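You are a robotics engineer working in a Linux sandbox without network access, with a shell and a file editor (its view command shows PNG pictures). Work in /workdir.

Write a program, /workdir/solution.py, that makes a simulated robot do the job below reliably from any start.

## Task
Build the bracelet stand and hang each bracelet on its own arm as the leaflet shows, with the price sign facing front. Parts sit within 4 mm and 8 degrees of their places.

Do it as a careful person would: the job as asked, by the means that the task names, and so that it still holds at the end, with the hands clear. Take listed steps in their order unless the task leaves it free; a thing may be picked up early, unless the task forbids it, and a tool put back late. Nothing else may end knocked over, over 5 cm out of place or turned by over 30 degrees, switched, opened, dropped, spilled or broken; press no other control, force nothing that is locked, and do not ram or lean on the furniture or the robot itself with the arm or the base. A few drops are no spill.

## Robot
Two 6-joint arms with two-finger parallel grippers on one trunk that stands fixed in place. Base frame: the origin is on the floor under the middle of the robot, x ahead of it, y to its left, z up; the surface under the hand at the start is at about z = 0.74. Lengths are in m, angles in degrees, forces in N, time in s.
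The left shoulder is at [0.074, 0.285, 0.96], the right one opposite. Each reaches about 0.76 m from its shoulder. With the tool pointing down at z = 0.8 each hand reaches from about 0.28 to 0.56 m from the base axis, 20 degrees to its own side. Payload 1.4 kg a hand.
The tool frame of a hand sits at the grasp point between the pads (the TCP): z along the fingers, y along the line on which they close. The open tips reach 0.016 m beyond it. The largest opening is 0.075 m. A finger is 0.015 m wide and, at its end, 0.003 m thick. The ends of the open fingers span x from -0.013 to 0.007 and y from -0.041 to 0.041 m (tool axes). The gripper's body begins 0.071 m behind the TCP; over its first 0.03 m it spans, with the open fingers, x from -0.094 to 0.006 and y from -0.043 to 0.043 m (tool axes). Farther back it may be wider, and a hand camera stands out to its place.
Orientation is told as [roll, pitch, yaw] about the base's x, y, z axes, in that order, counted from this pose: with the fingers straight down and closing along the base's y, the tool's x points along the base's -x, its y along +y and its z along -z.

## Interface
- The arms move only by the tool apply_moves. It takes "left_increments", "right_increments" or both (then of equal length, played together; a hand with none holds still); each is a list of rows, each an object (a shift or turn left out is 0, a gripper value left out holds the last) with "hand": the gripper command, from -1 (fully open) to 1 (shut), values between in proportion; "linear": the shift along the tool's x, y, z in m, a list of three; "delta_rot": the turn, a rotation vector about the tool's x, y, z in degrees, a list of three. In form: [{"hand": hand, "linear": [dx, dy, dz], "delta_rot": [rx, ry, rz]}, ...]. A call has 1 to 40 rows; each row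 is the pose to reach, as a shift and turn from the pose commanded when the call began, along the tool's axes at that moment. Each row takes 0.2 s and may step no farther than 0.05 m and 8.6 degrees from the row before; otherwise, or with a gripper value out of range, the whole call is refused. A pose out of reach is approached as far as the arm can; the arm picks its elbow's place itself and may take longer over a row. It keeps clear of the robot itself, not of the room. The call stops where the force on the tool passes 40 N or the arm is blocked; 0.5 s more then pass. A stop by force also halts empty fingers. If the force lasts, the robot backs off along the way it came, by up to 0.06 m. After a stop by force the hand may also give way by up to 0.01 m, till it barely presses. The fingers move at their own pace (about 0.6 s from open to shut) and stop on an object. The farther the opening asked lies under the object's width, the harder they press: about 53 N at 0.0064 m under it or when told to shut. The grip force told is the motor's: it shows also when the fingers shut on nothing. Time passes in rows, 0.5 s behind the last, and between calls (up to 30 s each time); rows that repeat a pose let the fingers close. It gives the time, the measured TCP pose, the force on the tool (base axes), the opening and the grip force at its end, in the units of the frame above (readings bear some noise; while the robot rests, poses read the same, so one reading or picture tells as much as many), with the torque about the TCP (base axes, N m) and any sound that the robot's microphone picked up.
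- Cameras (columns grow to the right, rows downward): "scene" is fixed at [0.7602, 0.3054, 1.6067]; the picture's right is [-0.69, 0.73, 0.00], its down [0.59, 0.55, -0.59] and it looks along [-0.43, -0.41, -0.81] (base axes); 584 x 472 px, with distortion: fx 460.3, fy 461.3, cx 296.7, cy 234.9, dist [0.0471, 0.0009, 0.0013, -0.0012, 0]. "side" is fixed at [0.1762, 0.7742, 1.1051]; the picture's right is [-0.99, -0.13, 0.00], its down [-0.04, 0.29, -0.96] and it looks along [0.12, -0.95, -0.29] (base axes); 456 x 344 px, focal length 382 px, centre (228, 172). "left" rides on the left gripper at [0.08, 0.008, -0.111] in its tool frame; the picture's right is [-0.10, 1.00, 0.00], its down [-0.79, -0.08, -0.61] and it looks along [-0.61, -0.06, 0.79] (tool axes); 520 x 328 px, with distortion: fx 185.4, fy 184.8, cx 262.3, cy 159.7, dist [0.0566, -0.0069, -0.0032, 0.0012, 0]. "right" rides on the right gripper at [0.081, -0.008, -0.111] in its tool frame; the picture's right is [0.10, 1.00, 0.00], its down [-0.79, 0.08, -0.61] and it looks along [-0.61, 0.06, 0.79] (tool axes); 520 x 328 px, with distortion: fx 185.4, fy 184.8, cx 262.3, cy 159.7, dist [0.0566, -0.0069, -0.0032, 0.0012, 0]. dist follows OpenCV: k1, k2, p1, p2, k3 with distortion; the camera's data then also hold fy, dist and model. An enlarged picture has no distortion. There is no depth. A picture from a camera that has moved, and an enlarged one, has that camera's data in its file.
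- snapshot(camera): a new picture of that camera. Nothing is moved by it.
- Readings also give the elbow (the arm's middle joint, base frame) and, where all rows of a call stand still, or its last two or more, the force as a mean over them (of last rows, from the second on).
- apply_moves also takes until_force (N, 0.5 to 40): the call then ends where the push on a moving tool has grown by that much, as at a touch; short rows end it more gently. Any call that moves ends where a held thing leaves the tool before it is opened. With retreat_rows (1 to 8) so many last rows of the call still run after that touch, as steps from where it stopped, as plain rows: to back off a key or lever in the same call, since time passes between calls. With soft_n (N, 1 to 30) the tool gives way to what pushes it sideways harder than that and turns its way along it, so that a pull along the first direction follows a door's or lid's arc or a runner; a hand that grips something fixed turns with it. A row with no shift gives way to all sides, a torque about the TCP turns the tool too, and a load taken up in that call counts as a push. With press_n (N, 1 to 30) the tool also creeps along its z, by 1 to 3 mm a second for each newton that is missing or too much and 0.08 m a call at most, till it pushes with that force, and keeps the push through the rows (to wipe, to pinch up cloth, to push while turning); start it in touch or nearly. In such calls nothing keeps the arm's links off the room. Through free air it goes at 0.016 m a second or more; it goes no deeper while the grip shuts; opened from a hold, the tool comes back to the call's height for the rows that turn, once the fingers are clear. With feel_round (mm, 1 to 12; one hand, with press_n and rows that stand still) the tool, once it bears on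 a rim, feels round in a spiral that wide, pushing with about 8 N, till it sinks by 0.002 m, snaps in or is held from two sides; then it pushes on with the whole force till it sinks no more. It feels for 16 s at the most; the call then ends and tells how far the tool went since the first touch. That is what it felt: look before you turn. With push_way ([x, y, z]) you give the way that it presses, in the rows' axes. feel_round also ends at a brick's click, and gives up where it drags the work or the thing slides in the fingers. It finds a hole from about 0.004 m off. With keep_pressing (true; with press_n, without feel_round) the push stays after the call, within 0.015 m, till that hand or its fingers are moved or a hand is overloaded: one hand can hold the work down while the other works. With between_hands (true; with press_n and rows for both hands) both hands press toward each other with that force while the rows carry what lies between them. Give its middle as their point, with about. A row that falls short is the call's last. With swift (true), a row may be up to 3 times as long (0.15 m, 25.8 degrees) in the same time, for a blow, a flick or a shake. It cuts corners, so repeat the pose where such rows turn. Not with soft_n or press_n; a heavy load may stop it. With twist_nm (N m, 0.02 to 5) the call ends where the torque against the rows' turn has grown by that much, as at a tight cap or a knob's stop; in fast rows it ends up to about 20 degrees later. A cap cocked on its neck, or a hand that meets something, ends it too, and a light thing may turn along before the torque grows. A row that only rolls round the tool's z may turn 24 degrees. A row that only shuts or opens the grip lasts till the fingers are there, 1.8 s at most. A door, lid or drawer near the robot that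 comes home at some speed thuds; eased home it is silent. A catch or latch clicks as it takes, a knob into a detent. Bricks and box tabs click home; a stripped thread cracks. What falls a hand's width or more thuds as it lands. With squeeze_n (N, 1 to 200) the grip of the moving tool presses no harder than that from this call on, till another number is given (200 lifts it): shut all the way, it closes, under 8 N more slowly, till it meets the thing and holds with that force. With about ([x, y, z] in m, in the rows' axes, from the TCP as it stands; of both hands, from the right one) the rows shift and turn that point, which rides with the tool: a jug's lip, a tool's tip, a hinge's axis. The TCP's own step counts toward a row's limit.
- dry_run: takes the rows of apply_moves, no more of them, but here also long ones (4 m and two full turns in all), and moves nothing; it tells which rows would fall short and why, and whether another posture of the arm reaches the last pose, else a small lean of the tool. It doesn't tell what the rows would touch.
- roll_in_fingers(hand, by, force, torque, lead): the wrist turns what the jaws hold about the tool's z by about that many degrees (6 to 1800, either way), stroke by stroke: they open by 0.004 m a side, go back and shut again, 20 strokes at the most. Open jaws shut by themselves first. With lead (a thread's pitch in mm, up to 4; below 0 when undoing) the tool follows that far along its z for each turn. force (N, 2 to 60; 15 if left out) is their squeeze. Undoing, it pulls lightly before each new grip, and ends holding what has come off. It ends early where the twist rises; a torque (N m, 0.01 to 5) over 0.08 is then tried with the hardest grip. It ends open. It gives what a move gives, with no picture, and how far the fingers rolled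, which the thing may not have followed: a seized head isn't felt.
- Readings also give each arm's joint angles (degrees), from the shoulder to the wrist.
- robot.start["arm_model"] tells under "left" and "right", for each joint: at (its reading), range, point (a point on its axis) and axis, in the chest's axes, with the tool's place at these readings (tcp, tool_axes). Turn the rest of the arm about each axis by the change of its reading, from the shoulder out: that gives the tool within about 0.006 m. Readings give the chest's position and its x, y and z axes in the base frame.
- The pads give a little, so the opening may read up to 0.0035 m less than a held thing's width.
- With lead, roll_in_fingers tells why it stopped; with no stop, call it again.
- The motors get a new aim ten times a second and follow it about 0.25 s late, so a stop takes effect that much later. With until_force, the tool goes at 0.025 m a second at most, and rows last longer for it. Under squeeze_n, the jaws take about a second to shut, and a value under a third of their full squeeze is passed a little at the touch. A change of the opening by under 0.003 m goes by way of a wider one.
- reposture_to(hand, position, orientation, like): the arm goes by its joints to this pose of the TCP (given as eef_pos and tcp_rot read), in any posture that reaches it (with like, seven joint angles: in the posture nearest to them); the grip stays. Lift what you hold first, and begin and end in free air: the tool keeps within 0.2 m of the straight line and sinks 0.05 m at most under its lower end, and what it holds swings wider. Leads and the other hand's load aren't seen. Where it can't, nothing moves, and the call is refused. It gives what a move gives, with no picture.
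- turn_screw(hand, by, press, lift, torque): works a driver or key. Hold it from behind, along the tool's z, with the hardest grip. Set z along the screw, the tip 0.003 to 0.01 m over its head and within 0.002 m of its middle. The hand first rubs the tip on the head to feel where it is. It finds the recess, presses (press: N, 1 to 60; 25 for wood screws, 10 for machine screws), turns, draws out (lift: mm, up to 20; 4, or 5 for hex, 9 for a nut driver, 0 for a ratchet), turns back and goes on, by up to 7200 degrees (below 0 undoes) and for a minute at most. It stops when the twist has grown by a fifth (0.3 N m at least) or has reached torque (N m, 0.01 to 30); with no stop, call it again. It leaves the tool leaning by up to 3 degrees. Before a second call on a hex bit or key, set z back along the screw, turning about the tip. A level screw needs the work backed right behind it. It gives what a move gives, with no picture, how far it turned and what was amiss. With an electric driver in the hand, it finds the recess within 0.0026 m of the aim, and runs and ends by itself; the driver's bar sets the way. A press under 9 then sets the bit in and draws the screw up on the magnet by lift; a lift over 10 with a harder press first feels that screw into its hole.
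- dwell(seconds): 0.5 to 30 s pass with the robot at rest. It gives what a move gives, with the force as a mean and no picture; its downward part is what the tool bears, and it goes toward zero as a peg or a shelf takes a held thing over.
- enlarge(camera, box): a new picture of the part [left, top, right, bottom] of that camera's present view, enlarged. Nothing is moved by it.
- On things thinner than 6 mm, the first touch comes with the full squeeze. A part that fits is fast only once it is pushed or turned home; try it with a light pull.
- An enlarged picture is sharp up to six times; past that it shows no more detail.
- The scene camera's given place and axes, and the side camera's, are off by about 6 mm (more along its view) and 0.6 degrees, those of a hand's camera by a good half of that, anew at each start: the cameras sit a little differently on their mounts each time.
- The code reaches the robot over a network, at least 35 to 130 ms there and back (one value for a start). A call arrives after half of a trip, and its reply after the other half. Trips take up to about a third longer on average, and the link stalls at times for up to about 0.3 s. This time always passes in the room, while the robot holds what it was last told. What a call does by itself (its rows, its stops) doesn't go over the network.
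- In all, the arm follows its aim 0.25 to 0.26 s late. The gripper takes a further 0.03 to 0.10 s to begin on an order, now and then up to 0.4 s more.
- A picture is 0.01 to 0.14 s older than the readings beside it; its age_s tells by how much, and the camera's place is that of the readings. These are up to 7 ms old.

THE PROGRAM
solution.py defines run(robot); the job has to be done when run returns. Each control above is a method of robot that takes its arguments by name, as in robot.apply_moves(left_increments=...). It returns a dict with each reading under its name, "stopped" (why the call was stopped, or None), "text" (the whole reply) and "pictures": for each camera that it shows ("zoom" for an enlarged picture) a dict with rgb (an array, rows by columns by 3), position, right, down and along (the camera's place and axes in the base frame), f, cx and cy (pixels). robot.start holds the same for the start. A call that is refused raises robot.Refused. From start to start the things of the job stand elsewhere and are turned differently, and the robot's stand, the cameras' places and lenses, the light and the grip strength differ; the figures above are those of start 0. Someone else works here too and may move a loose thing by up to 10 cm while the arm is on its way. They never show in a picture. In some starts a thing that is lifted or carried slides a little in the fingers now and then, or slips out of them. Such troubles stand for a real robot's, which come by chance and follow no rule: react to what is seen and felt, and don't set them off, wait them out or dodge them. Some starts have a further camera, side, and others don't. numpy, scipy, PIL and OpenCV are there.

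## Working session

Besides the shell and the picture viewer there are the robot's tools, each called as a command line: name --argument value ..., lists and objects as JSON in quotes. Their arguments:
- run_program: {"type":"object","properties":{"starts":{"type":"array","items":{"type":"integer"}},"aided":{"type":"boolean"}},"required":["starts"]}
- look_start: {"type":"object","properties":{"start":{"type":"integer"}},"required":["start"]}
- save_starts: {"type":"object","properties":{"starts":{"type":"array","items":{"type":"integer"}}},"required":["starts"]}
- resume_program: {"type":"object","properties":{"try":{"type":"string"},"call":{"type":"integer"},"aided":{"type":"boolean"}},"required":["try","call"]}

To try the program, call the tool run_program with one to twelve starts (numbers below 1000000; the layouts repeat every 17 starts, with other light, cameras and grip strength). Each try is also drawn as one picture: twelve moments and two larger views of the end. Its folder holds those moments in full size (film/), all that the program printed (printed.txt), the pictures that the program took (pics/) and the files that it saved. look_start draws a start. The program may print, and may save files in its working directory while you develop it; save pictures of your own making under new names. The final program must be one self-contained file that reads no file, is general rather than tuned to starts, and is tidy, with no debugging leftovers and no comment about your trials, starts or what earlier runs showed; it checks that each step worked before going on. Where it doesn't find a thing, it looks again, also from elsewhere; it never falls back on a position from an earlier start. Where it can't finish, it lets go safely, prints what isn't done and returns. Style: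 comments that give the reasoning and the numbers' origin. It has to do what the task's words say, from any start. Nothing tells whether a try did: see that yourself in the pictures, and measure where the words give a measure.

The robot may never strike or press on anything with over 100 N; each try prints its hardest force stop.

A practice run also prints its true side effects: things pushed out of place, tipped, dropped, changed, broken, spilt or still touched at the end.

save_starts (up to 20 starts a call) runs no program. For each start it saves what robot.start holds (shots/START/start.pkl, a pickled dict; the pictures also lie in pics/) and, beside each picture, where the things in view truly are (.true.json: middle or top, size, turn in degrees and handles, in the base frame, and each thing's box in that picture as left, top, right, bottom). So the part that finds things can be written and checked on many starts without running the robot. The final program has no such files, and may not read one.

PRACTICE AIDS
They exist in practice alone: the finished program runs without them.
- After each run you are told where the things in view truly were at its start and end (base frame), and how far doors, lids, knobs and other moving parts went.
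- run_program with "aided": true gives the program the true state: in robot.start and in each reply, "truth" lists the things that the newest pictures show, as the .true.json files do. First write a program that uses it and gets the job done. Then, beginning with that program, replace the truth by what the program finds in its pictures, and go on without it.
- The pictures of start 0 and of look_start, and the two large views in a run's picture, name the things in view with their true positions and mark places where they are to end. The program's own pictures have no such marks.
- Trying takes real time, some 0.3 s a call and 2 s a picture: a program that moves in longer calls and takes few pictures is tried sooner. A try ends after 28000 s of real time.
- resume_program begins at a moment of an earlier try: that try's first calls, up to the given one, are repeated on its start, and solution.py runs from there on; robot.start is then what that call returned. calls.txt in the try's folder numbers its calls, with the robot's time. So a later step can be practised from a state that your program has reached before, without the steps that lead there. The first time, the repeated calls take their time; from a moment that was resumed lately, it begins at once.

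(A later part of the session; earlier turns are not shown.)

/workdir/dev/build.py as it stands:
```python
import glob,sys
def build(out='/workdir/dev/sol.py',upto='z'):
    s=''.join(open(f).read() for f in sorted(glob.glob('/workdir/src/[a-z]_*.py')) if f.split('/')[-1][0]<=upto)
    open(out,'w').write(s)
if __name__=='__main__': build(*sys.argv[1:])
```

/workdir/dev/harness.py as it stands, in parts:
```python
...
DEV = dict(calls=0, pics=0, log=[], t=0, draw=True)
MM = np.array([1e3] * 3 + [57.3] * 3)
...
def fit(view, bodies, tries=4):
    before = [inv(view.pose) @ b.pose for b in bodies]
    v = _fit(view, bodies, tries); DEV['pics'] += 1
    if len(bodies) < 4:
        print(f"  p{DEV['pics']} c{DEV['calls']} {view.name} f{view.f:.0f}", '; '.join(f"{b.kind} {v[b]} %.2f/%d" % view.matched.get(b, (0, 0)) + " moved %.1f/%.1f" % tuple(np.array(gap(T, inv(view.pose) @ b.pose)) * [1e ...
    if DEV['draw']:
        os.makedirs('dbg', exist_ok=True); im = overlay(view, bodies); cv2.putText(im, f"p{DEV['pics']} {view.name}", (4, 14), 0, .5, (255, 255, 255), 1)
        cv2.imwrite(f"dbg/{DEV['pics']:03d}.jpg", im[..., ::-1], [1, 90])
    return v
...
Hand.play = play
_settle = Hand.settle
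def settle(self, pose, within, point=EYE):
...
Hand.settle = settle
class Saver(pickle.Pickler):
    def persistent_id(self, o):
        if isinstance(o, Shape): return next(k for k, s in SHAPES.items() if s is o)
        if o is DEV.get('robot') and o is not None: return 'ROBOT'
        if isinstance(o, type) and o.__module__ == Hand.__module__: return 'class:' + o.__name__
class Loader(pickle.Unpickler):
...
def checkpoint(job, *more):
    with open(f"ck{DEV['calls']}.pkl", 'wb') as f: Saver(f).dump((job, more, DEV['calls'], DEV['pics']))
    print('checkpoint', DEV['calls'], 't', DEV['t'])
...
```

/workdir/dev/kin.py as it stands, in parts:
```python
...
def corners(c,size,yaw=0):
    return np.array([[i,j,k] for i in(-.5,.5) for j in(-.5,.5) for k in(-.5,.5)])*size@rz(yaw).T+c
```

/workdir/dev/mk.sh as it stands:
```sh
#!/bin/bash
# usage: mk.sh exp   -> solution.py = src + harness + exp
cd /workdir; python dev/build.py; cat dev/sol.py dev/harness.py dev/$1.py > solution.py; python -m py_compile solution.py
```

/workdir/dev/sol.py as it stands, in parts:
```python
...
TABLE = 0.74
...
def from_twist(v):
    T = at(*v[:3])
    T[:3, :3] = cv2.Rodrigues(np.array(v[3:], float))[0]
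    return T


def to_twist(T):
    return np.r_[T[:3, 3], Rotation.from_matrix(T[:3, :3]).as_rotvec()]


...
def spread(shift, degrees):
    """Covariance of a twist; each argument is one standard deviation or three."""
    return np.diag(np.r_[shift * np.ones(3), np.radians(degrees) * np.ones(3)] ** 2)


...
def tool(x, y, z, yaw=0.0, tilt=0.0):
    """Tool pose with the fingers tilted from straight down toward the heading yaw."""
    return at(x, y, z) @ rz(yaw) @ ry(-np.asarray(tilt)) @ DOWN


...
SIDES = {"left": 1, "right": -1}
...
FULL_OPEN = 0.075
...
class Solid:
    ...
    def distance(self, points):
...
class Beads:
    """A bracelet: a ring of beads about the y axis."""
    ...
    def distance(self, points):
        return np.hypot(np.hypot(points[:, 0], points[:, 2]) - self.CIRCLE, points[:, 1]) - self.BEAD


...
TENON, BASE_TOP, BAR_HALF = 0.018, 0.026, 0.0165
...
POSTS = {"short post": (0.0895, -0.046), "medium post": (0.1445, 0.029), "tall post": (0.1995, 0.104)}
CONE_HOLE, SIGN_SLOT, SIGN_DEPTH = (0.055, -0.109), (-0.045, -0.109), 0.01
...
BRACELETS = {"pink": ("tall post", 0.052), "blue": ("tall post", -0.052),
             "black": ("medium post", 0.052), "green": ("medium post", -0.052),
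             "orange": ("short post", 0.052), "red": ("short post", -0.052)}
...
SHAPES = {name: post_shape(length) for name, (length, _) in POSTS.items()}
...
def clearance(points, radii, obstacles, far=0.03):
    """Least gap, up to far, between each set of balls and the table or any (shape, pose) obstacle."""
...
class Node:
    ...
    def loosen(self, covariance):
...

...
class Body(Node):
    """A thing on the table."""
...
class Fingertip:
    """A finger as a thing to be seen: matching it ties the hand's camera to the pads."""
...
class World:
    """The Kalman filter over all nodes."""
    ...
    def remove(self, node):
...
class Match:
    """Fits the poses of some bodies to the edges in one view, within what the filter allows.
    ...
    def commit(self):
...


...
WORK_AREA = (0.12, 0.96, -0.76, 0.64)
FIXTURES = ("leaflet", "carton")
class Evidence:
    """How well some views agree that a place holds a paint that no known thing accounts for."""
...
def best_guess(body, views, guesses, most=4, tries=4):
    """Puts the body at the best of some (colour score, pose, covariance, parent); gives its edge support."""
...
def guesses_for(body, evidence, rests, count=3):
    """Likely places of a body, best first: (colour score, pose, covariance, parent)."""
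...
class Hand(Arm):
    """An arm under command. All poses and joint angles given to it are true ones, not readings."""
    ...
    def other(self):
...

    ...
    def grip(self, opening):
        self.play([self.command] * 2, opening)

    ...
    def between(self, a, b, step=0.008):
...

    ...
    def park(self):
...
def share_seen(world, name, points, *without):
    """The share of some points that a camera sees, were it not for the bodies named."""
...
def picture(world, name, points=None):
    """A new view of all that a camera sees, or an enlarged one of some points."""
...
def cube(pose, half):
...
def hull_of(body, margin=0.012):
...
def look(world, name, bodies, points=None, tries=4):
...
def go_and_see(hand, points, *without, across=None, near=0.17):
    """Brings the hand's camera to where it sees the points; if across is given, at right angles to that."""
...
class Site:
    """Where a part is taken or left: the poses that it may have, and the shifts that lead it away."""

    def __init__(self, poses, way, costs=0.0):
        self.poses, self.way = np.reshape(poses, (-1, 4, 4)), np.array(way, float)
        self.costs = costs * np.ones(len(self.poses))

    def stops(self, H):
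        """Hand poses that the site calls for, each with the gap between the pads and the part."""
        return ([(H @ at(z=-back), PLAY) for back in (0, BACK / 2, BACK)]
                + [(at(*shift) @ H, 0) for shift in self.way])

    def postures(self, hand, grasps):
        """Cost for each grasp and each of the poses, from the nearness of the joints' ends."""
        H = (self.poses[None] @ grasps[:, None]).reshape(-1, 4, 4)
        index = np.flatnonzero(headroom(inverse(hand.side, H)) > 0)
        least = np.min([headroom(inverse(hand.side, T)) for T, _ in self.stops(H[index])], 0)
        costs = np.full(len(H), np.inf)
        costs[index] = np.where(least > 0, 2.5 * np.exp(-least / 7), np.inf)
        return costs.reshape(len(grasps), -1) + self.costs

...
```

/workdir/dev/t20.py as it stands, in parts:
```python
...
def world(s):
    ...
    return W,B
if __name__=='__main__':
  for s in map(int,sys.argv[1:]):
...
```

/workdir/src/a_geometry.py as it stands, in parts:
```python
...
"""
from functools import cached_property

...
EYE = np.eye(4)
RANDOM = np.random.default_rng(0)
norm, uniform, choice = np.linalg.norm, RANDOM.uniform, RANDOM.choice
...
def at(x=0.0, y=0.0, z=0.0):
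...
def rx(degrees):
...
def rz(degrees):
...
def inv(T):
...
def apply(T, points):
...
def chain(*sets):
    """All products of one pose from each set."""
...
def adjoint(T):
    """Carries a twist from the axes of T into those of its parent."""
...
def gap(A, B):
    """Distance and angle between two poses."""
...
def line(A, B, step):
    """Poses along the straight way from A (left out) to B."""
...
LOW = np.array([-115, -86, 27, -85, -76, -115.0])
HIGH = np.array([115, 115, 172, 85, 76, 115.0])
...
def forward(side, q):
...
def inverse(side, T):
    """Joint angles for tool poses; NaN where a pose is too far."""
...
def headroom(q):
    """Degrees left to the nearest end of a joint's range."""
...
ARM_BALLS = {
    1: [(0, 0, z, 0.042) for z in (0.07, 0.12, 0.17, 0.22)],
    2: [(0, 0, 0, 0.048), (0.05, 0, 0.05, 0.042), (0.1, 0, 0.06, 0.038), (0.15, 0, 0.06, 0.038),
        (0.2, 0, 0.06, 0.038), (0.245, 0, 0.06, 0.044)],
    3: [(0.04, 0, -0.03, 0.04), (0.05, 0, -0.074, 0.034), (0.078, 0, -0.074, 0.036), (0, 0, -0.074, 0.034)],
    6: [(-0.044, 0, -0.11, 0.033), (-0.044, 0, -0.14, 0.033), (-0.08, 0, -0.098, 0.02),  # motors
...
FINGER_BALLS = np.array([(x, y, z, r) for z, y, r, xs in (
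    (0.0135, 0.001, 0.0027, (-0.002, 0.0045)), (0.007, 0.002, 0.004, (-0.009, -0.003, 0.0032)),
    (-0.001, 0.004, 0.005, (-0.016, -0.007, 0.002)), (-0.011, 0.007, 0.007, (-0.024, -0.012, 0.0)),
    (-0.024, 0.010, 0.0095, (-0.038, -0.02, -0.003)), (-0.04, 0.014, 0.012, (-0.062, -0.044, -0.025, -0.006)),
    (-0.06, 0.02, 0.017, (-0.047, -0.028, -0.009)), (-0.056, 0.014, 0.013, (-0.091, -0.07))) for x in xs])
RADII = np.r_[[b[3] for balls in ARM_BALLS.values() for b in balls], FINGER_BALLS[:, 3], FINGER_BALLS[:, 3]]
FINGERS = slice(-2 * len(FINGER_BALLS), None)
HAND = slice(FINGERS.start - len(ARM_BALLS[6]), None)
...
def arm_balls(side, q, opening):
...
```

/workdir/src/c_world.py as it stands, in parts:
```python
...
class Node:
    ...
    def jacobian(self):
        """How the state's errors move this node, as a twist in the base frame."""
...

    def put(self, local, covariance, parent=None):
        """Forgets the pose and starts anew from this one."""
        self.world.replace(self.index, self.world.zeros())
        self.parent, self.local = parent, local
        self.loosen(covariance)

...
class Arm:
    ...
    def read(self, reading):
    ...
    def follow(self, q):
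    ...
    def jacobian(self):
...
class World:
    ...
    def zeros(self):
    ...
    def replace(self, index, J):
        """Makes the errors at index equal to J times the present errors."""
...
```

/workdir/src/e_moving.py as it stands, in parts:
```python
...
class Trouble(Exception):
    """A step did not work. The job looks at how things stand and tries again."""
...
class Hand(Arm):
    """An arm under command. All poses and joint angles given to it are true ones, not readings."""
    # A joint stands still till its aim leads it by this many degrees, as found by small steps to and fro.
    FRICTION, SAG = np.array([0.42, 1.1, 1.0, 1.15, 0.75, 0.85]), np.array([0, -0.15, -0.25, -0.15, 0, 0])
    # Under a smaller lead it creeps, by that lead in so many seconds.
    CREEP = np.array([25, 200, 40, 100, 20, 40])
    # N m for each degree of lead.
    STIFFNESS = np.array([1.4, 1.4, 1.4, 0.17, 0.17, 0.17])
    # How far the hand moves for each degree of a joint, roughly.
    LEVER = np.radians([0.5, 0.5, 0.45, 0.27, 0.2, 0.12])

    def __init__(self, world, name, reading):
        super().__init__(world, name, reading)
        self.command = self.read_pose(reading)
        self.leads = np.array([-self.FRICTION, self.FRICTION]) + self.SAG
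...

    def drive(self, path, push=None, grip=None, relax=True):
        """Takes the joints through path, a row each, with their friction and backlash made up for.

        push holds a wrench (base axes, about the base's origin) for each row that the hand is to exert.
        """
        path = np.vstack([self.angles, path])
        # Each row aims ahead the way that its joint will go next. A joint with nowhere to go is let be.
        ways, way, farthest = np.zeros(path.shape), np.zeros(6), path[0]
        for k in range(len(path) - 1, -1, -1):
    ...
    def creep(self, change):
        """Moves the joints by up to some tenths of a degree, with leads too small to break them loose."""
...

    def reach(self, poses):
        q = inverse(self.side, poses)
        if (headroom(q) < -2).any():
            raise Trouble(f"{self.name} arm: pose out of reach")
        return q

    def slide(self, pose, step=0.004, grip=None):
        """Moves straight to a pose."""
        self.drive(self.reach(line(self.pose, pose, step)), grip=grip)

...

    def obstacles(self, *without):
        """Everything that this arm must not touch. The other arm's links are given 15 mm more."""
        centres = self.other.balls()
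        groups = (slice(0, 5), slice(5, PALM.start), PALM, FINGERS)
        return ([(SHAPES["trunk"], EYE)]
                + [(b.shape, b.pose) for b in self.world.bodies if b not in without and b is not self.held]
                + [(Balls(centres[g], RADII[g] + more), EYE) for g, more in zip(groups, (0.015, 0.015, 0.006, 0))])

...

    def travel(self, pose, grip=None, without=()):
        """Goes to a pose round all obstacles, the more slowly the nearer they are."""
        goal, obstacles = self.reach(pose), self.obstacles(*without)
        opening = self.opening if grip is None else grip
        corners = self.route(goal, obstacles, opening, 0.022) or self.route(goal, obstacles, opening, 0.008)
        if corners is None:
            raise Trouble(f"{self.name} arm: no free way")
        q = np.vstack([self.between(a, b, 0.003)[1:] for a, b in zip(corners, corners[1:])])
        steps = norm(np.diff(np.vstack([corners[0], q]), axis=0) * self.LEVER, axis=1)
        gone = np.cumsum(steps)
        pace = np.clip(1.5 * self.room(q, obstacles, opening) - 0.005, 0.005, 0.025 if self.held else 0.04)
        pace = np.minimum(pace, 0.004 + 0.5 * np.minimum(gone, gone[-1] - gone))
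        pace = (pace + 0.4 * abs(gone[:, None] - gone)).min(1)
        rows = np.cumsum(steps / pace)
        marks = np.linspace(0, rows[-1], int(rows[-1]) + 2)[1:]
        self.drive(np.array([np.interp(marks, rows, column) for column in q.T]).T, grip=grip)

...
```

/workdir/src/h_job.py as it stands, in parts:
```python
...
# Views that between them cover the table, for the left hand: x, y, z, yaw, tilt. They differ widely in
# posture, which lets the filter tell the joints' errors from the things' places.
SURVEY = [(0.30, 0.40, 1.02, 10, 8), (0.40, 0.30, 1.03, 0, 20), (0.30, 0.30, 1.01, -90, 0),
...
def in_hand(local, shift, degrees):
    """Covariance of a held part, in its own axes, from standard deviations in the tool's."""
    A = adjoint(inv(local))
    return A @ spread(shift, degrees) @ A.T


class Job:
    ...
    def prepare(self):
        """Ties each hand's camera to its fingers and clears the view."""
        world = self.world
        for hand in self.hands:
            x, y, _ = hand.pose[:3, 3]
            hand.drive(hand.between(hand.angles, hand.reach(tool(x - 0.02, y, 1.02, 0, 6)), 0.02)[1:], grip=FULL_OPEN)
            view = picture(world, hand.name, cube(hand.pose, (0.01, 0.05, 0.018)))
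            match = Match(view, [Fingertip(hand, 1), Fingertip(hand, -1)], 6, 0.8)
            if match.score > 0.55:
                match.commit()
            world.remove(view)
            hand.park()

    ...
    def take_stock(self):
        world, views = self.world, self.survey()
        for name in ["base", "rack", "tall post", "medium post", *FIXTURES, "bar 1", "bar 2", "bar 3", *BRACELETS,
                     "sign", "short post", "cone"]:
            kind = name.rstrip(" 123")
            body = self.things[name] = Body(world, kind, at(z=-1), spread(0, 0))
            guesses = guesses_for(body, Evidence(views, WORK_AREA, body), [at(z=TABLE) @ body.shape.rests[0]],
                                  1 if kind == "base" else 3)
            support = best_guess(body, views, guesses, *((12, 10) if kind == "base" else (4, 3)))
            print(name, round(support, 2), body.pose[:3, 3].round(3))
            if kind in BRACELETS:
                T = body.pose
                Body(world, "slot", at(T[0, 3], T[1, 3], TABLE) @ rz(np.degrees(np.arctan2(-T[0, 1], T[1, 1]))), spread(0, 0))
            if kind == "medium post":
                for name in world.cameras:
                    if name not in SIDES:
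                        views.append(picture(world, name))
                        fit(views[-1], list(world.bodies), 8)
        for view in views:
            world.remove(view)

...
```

```bash
cd /workdir; python - <<'E'
import re
p='src/e_moving.py'; s=open(p).read()
s=s.replace('''    # Under a smaller lead it creeps, by that lead in so many seconds.
    CREEP = np.array([25, 200, 40, 100, 20, 40])
''','')
a=s.index('    def drive('); b=s.index('    def reach(')
s=s[:a]+'''    def drive(self, path, push=None, grip=None):
        """Takes the joints through path, a row each, with their friction and backlash made up for.

        push holds a wrench (base axes, about the base's origin) for each row that the hand is to exert.
        """
        path = np.vstack([self.angles, path])
        # Each row aims ahead the way that its joint will go next. A joint with nowhere to go is let be.
        ways = np.zeros(path.shape)
        for k in range(len(path)):
            ahead = np.vstack([path[k + 1:] - path[k], np.zeros(6)])
            moves = abs(ahead) > 0.05
            ways[k] = np.where(moves.any(0), np.sign(ahead[moves.argmax(0), range(6)]), ways[k - 1] * (k > 0))
        readings = path - self.bias - self.wander + self.BACKLASH * np.where(ways, ways, self.heading)
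        middle, half = self.leads.mean(0), np.ptp(self.leads, axis=0) / 2
        aims = readings + middle + half * ways
        if push is not None:
            aims[1:] += [jacobian(self.side, q).T @ w / self.STIFFNESS for q, w in zip(path[1:], push)]
        start, heading = self.q, self.heading
        # The joints get time to take up the slack and to arrive; then the lead is taken off, lest they creep.
        rest = np.linspace(aims[-1], readings[-1] + middle, 2 if push is None else 5)
        self.play(forward(self.side, np.vstack([aims[0], aims, aims[-1], rest])), grip)
        end, self.q, self.heading = self.q, start, heading
        for share, q in zip(np.linspace(0, 1, len(readings))[1:], readings[1:]):
            self.follow(q + share * (end - readings[-1]))
        self.pose = forward(self.side, self.angles)
        if push is None:
            # The leads change with posture and load; a joint that has just slid shows its present one.
            for j in np.flatnonzero((abs(end - start) > 0.15) & (ways[-1] != 0)):
                k = int(ways[-1, j] > 0)
                self.leads[k, j] += 0.3 * np.clip(aims[-1, j] - end[j] - self.leads[k, j], -0.8, 0.8)

'''+s[b:]
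a=s.index('    def slide('); b=s.index('    def obstacles(')
s=s[:a]+'''    def slide(self, *poses, step=0.004):
        """Moves straight from pose to pose."""
        self.drive(self.reach(np.vstack([line(a, b, step) for a, b in zip((self.pose,) + poses, poses)])))

    def press(self, poses, forces, point):
        """Moves through poses, a row each, while a point of the hand or its load exerts these forces."""
        self.drive(self.reach(np.array(poses)), np.c_[forces, np.cross(point, forces)])

'''+s[b:]
s=s.replace('''    def travel(self, pose, grip=None, without=()):
        """Goes to a pose round all obstacles, the more slowly the nearer they are."""''','''    def travel(self, pose, grip=None, without=(), short=0.0):
        """Goes to a pose, or to so far short of it, round all obstacles: the nearer they are, the more slowly."""''')
s=s.replace('''        steps = norm(np.diff(np.vstack([corners[0], q])''','''        q = q[:1 + np.flatnonzero(np.r_[True, gap(forward(self.side, q[1:]), pose)[0] >= short])[-1]]
        steps = norm(np.diff(np.vstack([corners[0], q])''')
open(p,'w').write(s)

p='src/c_world.py'; s=open(p).read()
s=s.replace('''    def put(self, local''','''    def reframe(self, turn):
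        """Counts the pose in a frame so turned, which a symmetric shape allows."""
        J = self.world.zeros()
        J[:, self.index] = adjoint(inv(turn))
        self.world.replace(self.index, J)
        self.local = self.local @ turn

    def put(self, local''')
open(p,'w').write(s)
E
cat > src/g_planning.py <<'E'


# ------------------------------------------------------------------------------------ choosing grasps

# The open fingers keep this far from a part, and come and go along this much of the tool's axis.
PLAY, BACK = 0.007, 0.036
# A part waits this far over its joint; a shorter move would be spoilt by the joints' sticking.
HOVER = 0.012
# The costs below are rough risks on one scale, on which passing a part to the other hand counts this much.
PASSING = 2.5

Hold = namedtuple("Hold", "cost hand grasp width poses")


class Site:
    """Where a part is taken or left: the poses that it may have, and the shifts that lead it away."""

    def __init__(self, poses, way, costs=0.0):
        self.poses, self.way = np.reshape(poses, (-1, 4, 4)), np.array(way, float)
        self.costs = costs * np.ones(len(self.poses))

    def stops(self, H):
        """Hand poses that the site calls for, each with the gap between the pads and the part."""
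        return ([(H @ at(z=-back), PLAY) for back in (0, BACK / 2, BACK)]
                + [(at(*shift) @ H, 0) for shift in self.way])

    def postures(self, hand, grasps, slack):
        """Cost for each grasp and each of the poses, from the nearness of the joints' ends."""
        H = (self.poses[None] @ grasps[:, None]).reshape(-1, 4, 4)
        index = np.flatnonzero(headroom(inverse(hand.side, H)) > -slack)
        least = np.min([headroom(inverse(hand.side, T)) for T, _ in self.stops(H[index])], 0)
        costs = np.full(len(H), np.inf)
        costs[index] = np.where(least > -slack, 2.5 * np.exp(-least / 7), np.inf)
        return costs.reshape(len(grasps), -1) + self.costs

    def crowding(self, hand, grasps, widths, costs, obstacles, slack):
        """Adds to such costs, for each grasp's best poses, what the nearness of obstacles is worth."""
        most = min(max(12, 1500 // len(costs)), costs.shape[1])
        costs = np.where(costs <= np.sort(costs, 1)[:, most - 1:most], costs, np.inf)
        g, p = np.nonzero(np.isfinite(costs))
        room = np.full(len(g), 0.03)
        for T, play in self.stops(self.poses[p] @ grasps[g]):
            i = np.flatnonzero(room > -0.001 * slack)
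            if len(i):
                points = arm_balls(hand.side, inverse(hand.side, T[i]), widths[g[i]] + 2 * play)
                room[i] = np.minimum(room[i], clearance(points, RADII, obstacles))
        costs[g, p] += np.where(room > -0.001 * slack, 5 * np.exp(-np.maximum(room, -0.004) / 0.004), np.inf)
        return costs


class Joint:
    """A plug-in joint. The part sinks by depth to its seat on the parent; tip is its spot that enters first."""

    def __init__(self, parent, seat, depth, tip=EYE):
        self.parent, self.seat, self.depth, self.tip = parent, seat, depth, tip

    def pose(self, height=0.0):
        return self.parent.pose @ at(z=height) @ self.seat

    @property
    def mouth(self):
        return self.pose(self.depth) @ self.tip

    def site(self, part):
        return Site(self.pose() @ part.shape.turns, [(0, 0, self.depth / 2), (0, 0, self.depth + HOVER)])


class Peg:
    """A bracelet's place on an arm of a bar."""
    # The ring's inside, and how far its middle hangs under the bar's axis.
    INSIDE = Beads.CIRCLE - Beads.BEAD
    DROOP = INSIDE - 0.0155

    def __init__(self, parent, x):
        self.parent, self.seat = parent, at(x, 0, -self.DROOP) @ rz(90)

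    def site(self, part):
        """The ring is let go just over the bar and may lean for the hand's sake, as it swings straight by itself."""
        bar = self.parent.pose
        yaw, lean = (a.ravel() for a in np.meshgrid([-20, -10, 0, 10, 20], [-24, -12, 0, 12, 24]))
        poses = at(z=0.003) @ bar @ self.seat @ at(z=self.INSIDE) @ rz(yaw) @ rx(lean) @ at(z=-self.INSIDE)
        way = [np.sign(self.seat[0, 3]) * out * bar[:3, 0] + [0, 0, 0.005] for out in (0, 0.028, 0.056)]
        others = [(b.shape, b.pose) for b in part.world.bodies if b not in (part, self.parent)]
        balls = part.shape.balls
        room = np.min([clearance(apply(at(*s) @ poses, balls[:, :3]), balls[:, 3], others) for s in way], 0)
        costs = (yaw / 16) ** 2 + (lean / 20) ** 2 + 3 * np.exp(-room / 0.003)
        keep = np.argsort(costs)[:13]
        return Site(chain(poses[keep], part.shape.turns), way, np.repeat(costs[keep], len(part.shape.turns)))


def best_holds(hand, sites, grasps, widths, costs, obstacles, slack=0.0):
    """Grasps that serve at all the sites, best first. slack (degrees and mm) is for a grasp already made."""
    tables = []
    for site in sites:
        tables.append(np.vstack([site.postures(hand, grasps[i:i + 100], slack) for i in range(0, len(grasps), 100)]))
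        keep = np.isfinite(tables[-1]).any(1)
        grasps, widths, costs, tables = grasps[keep], widths[keep], costs[keep], [t[keep] for t in tables]
        if not keep.any():
            return []
    least = costs + sum(t.min(1) for t in tables)
    order, found = np.argsort(least), []
    for first in range(0, min(len(order), 1200), 100):
        i, rated = order[first:first + 100], []
        if len(found) > 30 and min(f.cost for f in found) < least[i[0]] + 0.3:
            break
        for site, table in zip(sites, tables):
            if len(i):
                rated.append(site.crowding(hand, grasps[i], widths[i], table[i], obstacles, slack))
                keep = np.isfinite(rated[-1]).any(1)
                i, rated = i[keep], [r[keep] for r in rated]
        found += [Hold(costs[k] + sum(r[n].min() for r in rated), hand, grasps[k], widths[k],
                       [site.poses[r[n].argmin()] for site, r in zip(sites, rated)]) for n, k in enumerate(i)]
    return sorted(found, key=lambda f: f.cost)


def hand_balls(hold):
    """The balls of a hand that holds a part or backs away from it, in the part's frame."""
    fingers = [apply(at(y=s * (hold.width / 2 + play)), FINGER_BALLS[:, :3] * [1, s, 1])
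               for play in (0, PLAY) for s in (1, -1)]
    return apply(hold.grasp, np.vstack([np.array(ARM_BALLS[6])[:, :3]] + fingers))


def sharing(first, second):
    """For each pair from two lists of holds, the cost of having both hands on the part."""
    radii = np.r_[RADII[HAND], RADII[FINGERS]]
    theirs = np.vstack([hand_balls(hold) for hold in second])
    gaps = np.array([((cdist(theirs, hand_balls(hold)) - radii).min(1).reshape(len(second), -1) - radii).min(1)
                     for hold in first])
    return np.where(gaps > 0.004, PASSING + 5 * np.exp(-abs(gaps) / 0.005), np.inf)


def meeting(giver, taker, part, obstacles):
    """A pose of the part in free air at which one hold can follow the other; None if there is none."""
    one, two = giver.hand.side, taker.hand.side
    poses = forward(one, uniform(LOW + 8, HIGH - 8, (20000, 6))) @ inv(giver.grasp)
    poses = poses[(abs(poses[:, :3, 3] - [0.4, 0, 1.02]) < [0.2, 0.25, 0.16]).all(1)]
    poses = (at(*RANDOM.normal(0, 0.04, (3, 12, 1))) @ poses).reshape(-1, 4, 4)
    q = np.array([inverse(side, poses @ hold.grasp @ at(z=-back))
                  for back in (0, BACK + 0.02) for side, hold in ((one, giver), (two, taker))])
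    spare = headroom(q).min(0)
    for i in np.argsort(-spare)[:40]:
        a, b = arm_balls(one, q[0, i], giver.width), arm_balls(two, q[1, i], taker.width)
        apart = cdist(a, b) - RADII - RADII[:, None]
        apart[HAND, HAND] = 1
        load = apply(poses[i], part.shape.balls[:, :3])
        if (spare[i] > 4 and apart.min() > 0.025 and clearance(np.array([a, b]), RADII, obstacles).min() > 0.028
                and clearance(load[None], part.shape.balls[:, 3], obstacles)[0] > 0.028):
            return poses[i]
    return None


def plan(part, goal):
    """The holds that bring a part to its goal, from the first (or present) one on.

    The last has the part's final pose; one that takes the part from the other hand has their meeting pose first.
    """
    hands = part.world.arms
    obstacles = [(SHAPES["trunk"], EYE)] + [(b.shape, b.pose) for b in part.world.bodies if b is not part]
    there, (grasps, widths, costs) = goal.site(part), part.shape.grasps(4000)
    if part.kind in POSTS or part.kind in ("cone", "sign"):
        # The hand's own camera sees the joint only in this band before the fingers.
        costs = costs + 0.8 * (abs(inv(grasps)[:, 0, 3] - 0.042) > 0.033)

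    def some(hand, site):
        """Holds of all sorts that serve at one site."""
        found = best_holds(hand, [site], grasps[::3], widths[::3], 0 * costs[::3], obstacles)[:60]
        own = {g.tobytes(): c for g, c in zip(grasps, costs)}
        found = [hold._replace(cost=hold.cost + own[hold.grasp.tobytes()]) for hold in found]
        return found + best_holds(hand, [site], grasps[1::3], widths[1::3], costs[1::3], obstacles)[:40]

    if part.parent in hands:
        here, now = None, Hold(0, part.parent, inv(part.local), part.parent.opening, [])
        direct = best_holds(now.hand, [there], now.grasp[None], np.array([now.width]), np.zeros(1), obstacles, 1.5)
    else:
        here = Site(part.pose, [(0, 0, 0.015), (0, 0, 0.032)])
        direct = sum((best_holds(hand, [here, there], grasps, widths, costs, obstacles)[:1] for hand in hands), [])
    best = min(direct, key=lambda hold: hold.cost, default=None)
    bound = np.inf if best is None else best.cost - (0 if here else 3)
    if bound < PASSING + 1:
        return [best]
    firsts = {hand: some(hand, here) if here else [now] * (hand is now.hand) for hand in hands}
    lasts = {hand: some(hand, there) for hand in hands}
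    chains = []
    for hand in (hand for hand in hands if firsts[hand]):
        start, direct_ends, own_ends = firsts[hand], lasts[hand.other], lasts[hand]
        before = np.array([hold.cost for hold in start])[:, None]
        if direct_ends:
            total = before + sharing(start, direct_ends) + [hold.cost for hold in direct_ends]
            chains += [(total[i, j], [start[i], direct_ends[j]]) for j, i in enumerate(total.argmin(0))]
        if own_ends:
            # The other hand holds the part for a moment, so that this one can take it anew.
            middles = [Hold(costs[k], hand.other, grasps[k], widths[k], []) for k in choice(len(grasps), 80)]
            into, onward = before + sharing(start, middles), sharing(middles, own_ends) + [h.cost for h in own_ends]
            chains += [(into[:, m].min() + hold.cost + onward[m].min(),
                        [start[into[:, m].argmin()], hold, own_ends[onward[m].argmin()]]) for m, hold in enumerate(middles)]
    for cost, holds in sorted(chains, key=lambda c: c[0])[:25]:
        if cost < bound:
            poses = [meeting(a, b, part, obstacles) for a, b in zip(holds, holds[1:])]
            if all(pose is not None for pose in poses):
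                return holds[:1] + [hold._replace(poses=[pose] + hold.poses) for hold, pose in zip(holds[1:], poses)]
    if best is None:
        raise Trouble(f"no grasp brings the {part.kind} to its place")
    return [best]
E
sed -i 's/^from functools import cached_property/from collections import namedtuple\nfrom functools import cached_property/' src/a_geometry.py
cat > dev/t23.py <<'E'
from t20 import *
def study(s,shift=0):
    W,B=world(s); base=B['base']; base.local=base.local@at(y=shift); out=[]; t0=time.time()
    def do(n,goal):
        b=B[n]; t=time.time()
        try:
            H=plan(b,goal); d=time.time()-t
            if len(H)>1 or H[0].cost>2 or d>6: out.append(f"{n}:{'>'.join(h.hand.name[0]+'%.1f'%h.cost for h in H)}"+(' %.0fs'%d)*(d>6))
        except Trouble as e: out.append(n+':NONE')
        b.local=goal.parent.pose@goal.seat
    posts=sorted(POSTS,key=lambda n:-(base.pose@at(y=POSTS[n][1]))[0,3])
    for n in posts: do(n,Joint(base,at(0,POSTS[n][1],BASE_TOP-TENON),TENON))
    bars=dict(zip(posts,sorted([n for n in B if n.startswith('bar')],key=lambda n:-B[n].pose[0,3])))
    for n in posts: do(bars[n],Joint(B[n],at(z=POSTS[n][0]-TENON+BAR_HALF),TENON,at(z=-BAR_HALF)))
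    do('cone',Joint(base,at(*CONE_HOLE,BASE_TOP-.012),.012)); do('sign',Joint(base,at(*SIGN_SLOT,BASE_TOP-.01),.01))
    R=list(BRACELETS); R=R[:2]+sorted(R[2:],key=lambda c:posts.index(BRACELETS[c][0]))
    for c in R: do(c,Peg(B[bars[BRACELETS[c][0]]],BRACELETS[c][1]))
    print(s,shift,' '.join(out),'| %.0fs'%(time.time()-t0),flush=True)
if __name__=='__main__':
    for a in sys.argv[1:]:
        s,_,sh=a.partition(':'); study(int(s),float(sh or 0))
E
python dev/build.py; cd dev; export OMP_NUM_THREADS=1; (timeout 550 python t23.py 0:.045 1 2 3 4 5 6 7 8 > ../v/o1.txt 2>&1 & timeout 550 python t23.py 9 10 11 12 13 14 15 16 > ../v/o2.txt 2>&1; wait); cat ../v/o1.txt ../v/o2.txt
```

```text
0 0.045 bar1:l3.2 bar0:r2.5 cone:r2.1 | 13s
1 0.0 bar0:l2.7 cone:l3.7 sign:r4.1 orange:NONE red:r9.5 12s black:l2.8 green:l2.9 | 34s
2 0.0 bar2:l2.9 bar0:l2.7 | 11s
3 0.0 bar2:l3.1 bar1:l2.9 bar0:l2.6 | 13s
4 0.0 bar2:l2.4 bar1:l3.1 bar0:l2.6 | 10s
5 0.0 bar2:l2.9>r1.4 bar1:r3.3 bar0:l3.1 | 12s
6 0.0 bar0:l2.4 bar2:l2.7 bar1:l2.9 | 12s
7 0.0 bar2:NONE bar0:r3.5 bar1:r2.6 | 8s
8 0.0 bar2:l2.7>r1.5 bar1:l3.3 bar0:l3.0 | 10s
9 0.0 bar2:l3.5 bar1:l3.0 bar0:l3.1 | 10s
10 0.0 bar2:l0.6>r1.4 bar1:l2.7 bar0:l2.7 | 10s
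11 0.0 bar2:l3.3 bar1:l3.3 cone:r2.8 orange:r10.0 12s red:r3.8 12s black:r2.8 green:l0.0>r2.7 13s | 41s
12 0.0 bar2:l4.1 bar0:r3.2 bar1:l2.8 | 13s
13 0.0 cone:r3.1 pink:r2.7 orange:l3.9 15s red:r2.6 black:r2.8 green:l4.9 15s | 38s
14 0.0 bar1:l3.0 bar2:l3.1 bar0:l2.6 sign:r5.4 | 9s
15 0.0 bar0:l3.1 bar2:l2.7 | 12s
16 0.0 bar2:l3.4>r1.4 bar1:l0.8>r1.5 bar0:l3.5 sign:r2.1 | 13s
```

```bash
cd /workdir; cat > src/h_skills.py <<'E'


# ------------------------------------------------------------------------------------- handling a part

UP = np.array([0, 0, 1.0])


class Missing(Trouble):
    """A thing is not where it was thought to be."""

    def __init__(self, body, why="is not in its place"):
        super().__init__(f"the {body.kind} {why}")
        self.body = body


def in_hand(local, shift, degrees):
    """Covariance of a held part, in its own axes, from standard deviations in the tool's."""
    A = adjoint(inv(local))
    return A @ spread(shift, degrees) @ A.T


def look_round(hand, centre, *bodies):
    """Ties the hand to all that stands about a place, and makes sure of the bodies named."""
    world = hand.world
    near = [b for b in world.bodies if b.kind not in FIXTURES + ("slot",) and b not in bodies
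            and b.shape.distance(apply(inv(b.pose), [centre]))[0] < 0.1]
    view = picture(world, hand.name)
    verdict = fit(view, list(bodies) + near[:6])
    world.remove(view)
    for body in bodies:
        if verdict[body] is False and look(world, hand.name, [body], hull_of(body, 0.03), 10)[body] is False:
            raise Missing(body)


def check_hold(hand):
    """Finds out how the part sits in the fingers, where it may have slid or turned."""
    part = hand.held
    for doubt in (1, 4):
        if hand.opening < 0.0007:
            break
        part.loosen(in_hand(part.local, np.array([0.002, 0.0001, 0.002]) * doubt, [0.3, 3 * doubt, 0.3]))
        if look(hand.world, hand.name, [part], hull_of(part, 0.008 * doubt), 4 * doubt)[part] is not False:
            return
    raise Missing(part, "has left the fingers")


def grasp(hold, part):
    """Closes a hand on a part that stands somewhere or is held by the other hand."""
    hand, world = hold.hand, part.world

    def aim(back):
        return part.pose @ hold.grasp @ at(z=-back)

    hand.travel(aim(BACK), hold.width + 2 * PLAY, short=0.06)
    look_round(hand, part.pose[:3, 3], part)
    hand.travel(aim(BACK))
    for back in (BACK / 2, 0):
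        if look(world, hand.name, [part], hull_of(part))[part] is False:
            raise Missing(part)
        hand.slide(aim(back))
    # The pads set three of the six freedoms right as they shut.
    local = inv(hold.grasp @ from_twist(to_twist(inv(aim(0)) @ hand.pose) * [1, 0, 1, 0, 1, 0]))
    hand.grip(0)
    if not max(hold.width - 0.005, 0.0007) < hand.opening < hold.width + 0.004:
        hand.grip(hold.width + 2 * PLAY)
        hand.slide(hand.pose @ at(z=-BACK))
        raise Missing(part, "is not between the fingers")
    part.put(local, in_hand(local, [0.001, 0.0004, 0.001], [1, 2, 1]), hand)
    hand.held = part


def let_go(hand):
    hand.grip(hand.opening + 2 * PLAY)
    hand.held = None
    hand.slide(hand.pose @ at(z=-BACK))


def pick(hold, part):
    hand = hold.hand
    hand.other.park()
    grasp(hold, part)
    hand.slide(at(z=0.032) @ hand.pose, step=0.003)
    check_hold(hand)


def take_over(hold, part):
    giver = hold.hand.other
    hold.hand.park()
    giver.travel(hold.poses[0] @ inv(part.local))
    check_hold(giver)
    grasp(hold, part)
    let_go(giver)
    check_hold(hold.hand)


def watch(hand, parent, spot, half, within):
    """Looks at the held part and its parent about a spot, till their gap there is known within so much."""
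    world, part = hand.world, hand.held

    def look_with(name):
        if share_seen(world, name, cube(spot, half / 2), part, parent) > 0.3:
            look(world, name, [part, parent], cube(spot, half))

    def doubt():
        A = adjoint(inv(at(*spot[:3, 3])) @ part.pose)[:3]
        values, vectors = np.linalg.eigh(A @ world.doubt(part, parent) @ A.T * np.outer([1, 1, 0.5], [1, 1, 0.5]))
        return np.sqrt(values[-1]), vectors[:, -1]

    for name in (hand.name, *(name for name in world.cameras if name not in SIDES), hand.other.name):
        if doubt()[0] > within / 2:
            look_with(name)
    if doubt()[0] > within and go_and_see(hand.other, cube(spot, half / 2), part, parent, across=doubt()[1]):
        look_round(hand.other, spot[:3, 3])
        look_with(hand.other.name)


def plug(hold, part, joint):
    """Sets the held part into its joint, pushes it home and lets go."""
    hand, world, parent, depth = hold.hand, part.world, joint.parent, joint.depth
    part.reframe(inv(hold.poses[-1]) @ joint.pose())

    def aim(height):
        return joint.pose(height) @ inv(part.local)

    def offset():
        return (inv(joint.pose() @ joint.tip) @ part.pose @ joint.tip)[:3, 3]

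    hand.other.park()
    hand.travel(aim(depth + HOVER), short=0.05)
    check_hold(hand)
    look_round(hand, joint.mouth[:3, 3], parent, part)
    hand.travel(aim(depth + HOVER))
    for attempt in range(5):
        watch(hand, parent, joint.mouth @ at(z=HOVER / 2), 0.04 if part.kind == "sign" else 0.02, 0.0004)
        hand.slide(aim(depth + 0.002), aim(depth - 0.007), step=0.002)
        if offset()[2] < depth - 0.004:
            break
        hand.slide(aim(depth + HOVER))
    else:
        raise Trouble(f"the {part.kind} does not enter its joint")
    hand.slide(aim(0), step=0.002)
    hand.press([aim(0)] * 8, np.outer(np.minimum(np.arange(1, 9) * 2, 12), -UP), joint.mouth[:3, 3])
    part.put(joint.seat, spread([0.0003, 0.0003, 0.002], 0.7), parent)
    let_go(hand)
    look(world, hand.name, [part, parent])
    look(world, hand.name, [part, parent], cube(joint.mouth, 0.03))


def hang(hold, part, peg):
    """Threads the held bracelet onto its bar and lets go."""
    hand, world, bar = hold.hand, part.world, peg.parent
    local, way = inv(bar.pose) @ hold.poses[-1], peg.site(part).way

    def aim(shift):
        return at(*shift) @ bar.pose @ local @ inv(part.local)

    hand.other.park()
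    hand.travel(aim(way[-1]), short=0.05)
    check_hold(hand)
    look_round(hand, peg.parent.pose[:3, 3], bar, part)
    hand.travel(aim(way[-1]))
    look_round(hand, peg.parent.pose[:3, 3], bar, part)
    watch(hand, bar, bar.pose @ at(np.sign(local[0, 3]) * 0.09), 0.05, 0.0012)
    hand.slide(*[aim(shift) for shift in way[::-1]], aim([0, 0, 0]))
    turn = min(part.shape.turns, key=lambda T: gap(peg.seat @ T, local)[1])
    part.put(peg.seat, spread([0.002, 0.003, 0.001], [4, 0.1, 8]), bar)
    part.reframe(turn)
    part.loosen(spread(0, [0, 5, 0]))
    let_go(hand)
    look(world, hand.name, [part, bar], hull_of(part, 0.02), 8)
E
cat > src/i_job.py <<'E'


# -------------------------------------------------------------------------------------------- the job

# Views that between them cover the table, for the left hand: x, y, z, yaw, tilt. They differ widely in
# posture, which lets the filter tell the joints' errors from the things' places.
SURVEY = [(0.30, 0.40, 1.02, 10, 8), (0.40, 0.30, 1.03, 0, 20), (0.30, 0.30, 1.01, -90, 0),
          (0.30, 0.08, 1.0, -90, 0), (0.30, 0.12, 1.02, -25, 8), (0.27, 0.25, 1.01, -40, -3)]


class Job:
    def __init__(self, robot):
        self.world = World(robot)
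        self.hands = self.world.arms
        self.things = {}

    def prepare(self):
        """Ties each hand's camera to its fingers and clears the view."""
        world = self.world
        for hand in self.hands:
            x, y, _ = hand.pose[:3, 3]
            hand.drive(hand.between(hand.angles, hand.reach(tool(x - 0.02, y, 1.02, 0, 6)), 0.02)[1:], grip=FULL_OPEN)
            view = picture(world, hand.name, cube(hand.pose, (0.01, 0.05, 0.018)))
            match = Match(view, [Fingertip(hand, 1), Fingertip(hand, -1)], 6, 0.8)
            if match.score > 0.55:
                match.commit()
            world.remove(view)
            hand.park()

    def survey(self):
        views = []
        for hand in self.hands:
            hand.grip(0.004)
            for x, y, z, yaw, tilt in SURVEY:
                hand.travel(tool(x, y * hand.side, z, yaw * hand.side, tilt))
                views.append(picture(self.world, hand.name))
            hand.park()
        return views

    def take_stock(self):
        world, views = self.world, self.survey()
        for name in ["base", "rack", "tall post", "medium post", *FIXTURES, "bar 1", "bar 2", "bar 3", *BRACELETS,
                     "sign", "short post", "cone"]:
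            kind = name.rstrip(" 123")
            body = self.things[name] = Body(world, kind, at(z=-1), spread(0, 0))
            guesses = guesses_for(body, Evidence(views, WORK_AREA, body), [at(z=TABLE) @ body.shape.rests[0]],
                                  1 if kind == "base" else 3)
            body.support = best_guess(body, views, guesses, *((12, 10) if kind == "base" else (4, 3)))
            if kind in BRACELETS:
                T = body.pose
                Body(world, "slot", at(T[0, 3], T[1, 3], TABLE) @ rz(np.degrees(np.arctan2(-T[0, 1], T[1, 1]))), spread(0, 0))
            if kind == "medium post":
                for name in world.cameras:
                    if name not in SIDES:
                        views.append(picture(world, name))
                        fit(views[-1], list(world.bodies), 8)
        for view in views:
            world.remove(view)

    def steps(self):
        """The leaflet's steps as (part, goal); within a step the place farthest from the robot comes first."""
        things, base = self.things, self.things["base"]
        posts = sorted(POSTS, key=lambda name: -(base.pose @ at(y=POSTS[name][1]))[0, 3])
        bars = dict(zip(posts, sorted((things[f"bar {k}"] for k in "123"), key=lambda bar: -bar.pose[0, 3])))
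        rings = sorted(BRACELETS, key=lambda c: (BRACELETS[c][0] != "tall post", posts.index(BRACELETS[c][0])))
        return ([(things[name], Joint(base, at(0, POSTS[name][1], BASE_TOP - TENON), TENON)) for name in posts]
                + [(bars[name], Joint(things[name], at(z=POSTS[name][0] - TENON + BAR_HALF), TENON, at(z=-BAR_HALF)))
                   for name in posts]
                + [(things["cone"], Joint(base, at(*CONE_HOLE, BASE_TOP - 0.012), 0.012)),
                   (things["sign"], Joint(base, at(*SIGN_SLOT, BASE_TOP - SIGN_DEPTH), SIGN_DEPTH))]
                + [(things[c], Peg(bars[BRACELETS[c][0]], BRACELETS[c][1])) for c in rings])

    def deliver(self, part, goal):
        for _ in range(6):
            holds = plan(part, goal)
            if part.parent not in self.hands:
                pick(holds[0], part)
            elif len(holds) > 1:
                take_over(holds[1], part)
            else:
                return (plug if isinstance(goal, Joint) else hang)(holds[0], part, goal)
E
git -C /workdir status >/dev/null 2>&1 || echo nogit; mv src/h_job.py dev/old_h_job.txt; cat dev/build.py
python - <<'E'
p='/workdir/dev/harness.py'; s=open(p).read()
a=s.index('_settle = Hand.settle'); b=s.index('class Saver')
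s=s[:a]+'''def traced(name):
    f = globals()[name]
    def g(*a, **k):
        print(f"{name} c{DEV['calls']} t{DEV['t']:.0f} cpu{time.process_time():.0f}", *[x.kind if isinstance(x, Body) else x.name if isinstance(x, Hand) else '%s cost %.1f at %s' % (x.hand.name, x.cost, inv(x.grasp)[:3, 3] * 1e3) for x in a if isinstance(x, (Body, Hand, Hold))])
        return f(*a, **k)
    globals()[name] = g
for n in 'pick take_over plug hang go_and_see'.split(): traced(n)
_slide = Hand.slide
def slide(self, *poses, **k):
    _slide(self, *poses, **k)
    P = self.held.local if self.held else EYE
    print(f"  slide c{DEV['calls']} miss", ((self.pose @ P)[:3, 3] - (poses[-1] @ P)[:3, 3]) * 1e3, '%.1f deg' % gap(self.pose, poses[-1])[1], 'F', self.wrench[:3], 'w %.1f' % (self.opening * 1e3))
Hand.slide = slide
_press = Hand.press
def press(self, poses, *a):
    _press(self, poses, *a)
    P = self.held.local if self.held else EYE
    print(f"  press c{DEV['calls']} miss", ((self.pose @ P)[:3, 3] - (poses[-1] @ P)[:3, 3]) * 1e3, '%.1f deg' % gap(self.pose, poses[-1])[1])
Hand.press = press
'''+s[b:]
s=s.replace("if len(bodies) < 4:","if len(bodies) < 9:").replace('''for b, T in zip(bodies, before)))''','''for b, T in list(zip(bodies, before))[:2]), *['!' + b.kind for b in bodies[2:] if v[b] is False])''')
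s=s.replace("        if isinstance(o, type) and","        if isinstance(o, type) and")
open(p,'w').write(s)
E
cat > dev/exp3.py <<'E'
def run(robot):
    DEV['robot']=robot
    job=Job(robot); job.prepare(); job.take_stock(); steps=job.steps()
    print({n:round(b.support,2) for n,b in job.things.items() if b.support<.8})
    for k,(part,goal) in enumerate(steps):
        checkpoint(job,steps,k)
        try: job.deliver(part,goal)
        except Trouble as e:
            print('TROUBLE',e); break
        print('  DONE',part.kind,to_twist(inv(goal.seat)@part.local)*MM)
    for h in job.hands:
        if not h.held: h.park()
E
bash dev/mk.sh exp3
```

```text
nogit
import glob,sys
def build(out='/workdir/dev/sol.py',upto='z'):
    s=''.join(open(f).read() for f in sorted(glob.glob('/workdir/src/[a-z]_*.py')) if f.split('/')[-1][0]<=upto)
    open(out,'w').write(s)
if __name__=='__main__': build(*sys.argv[1:])
```

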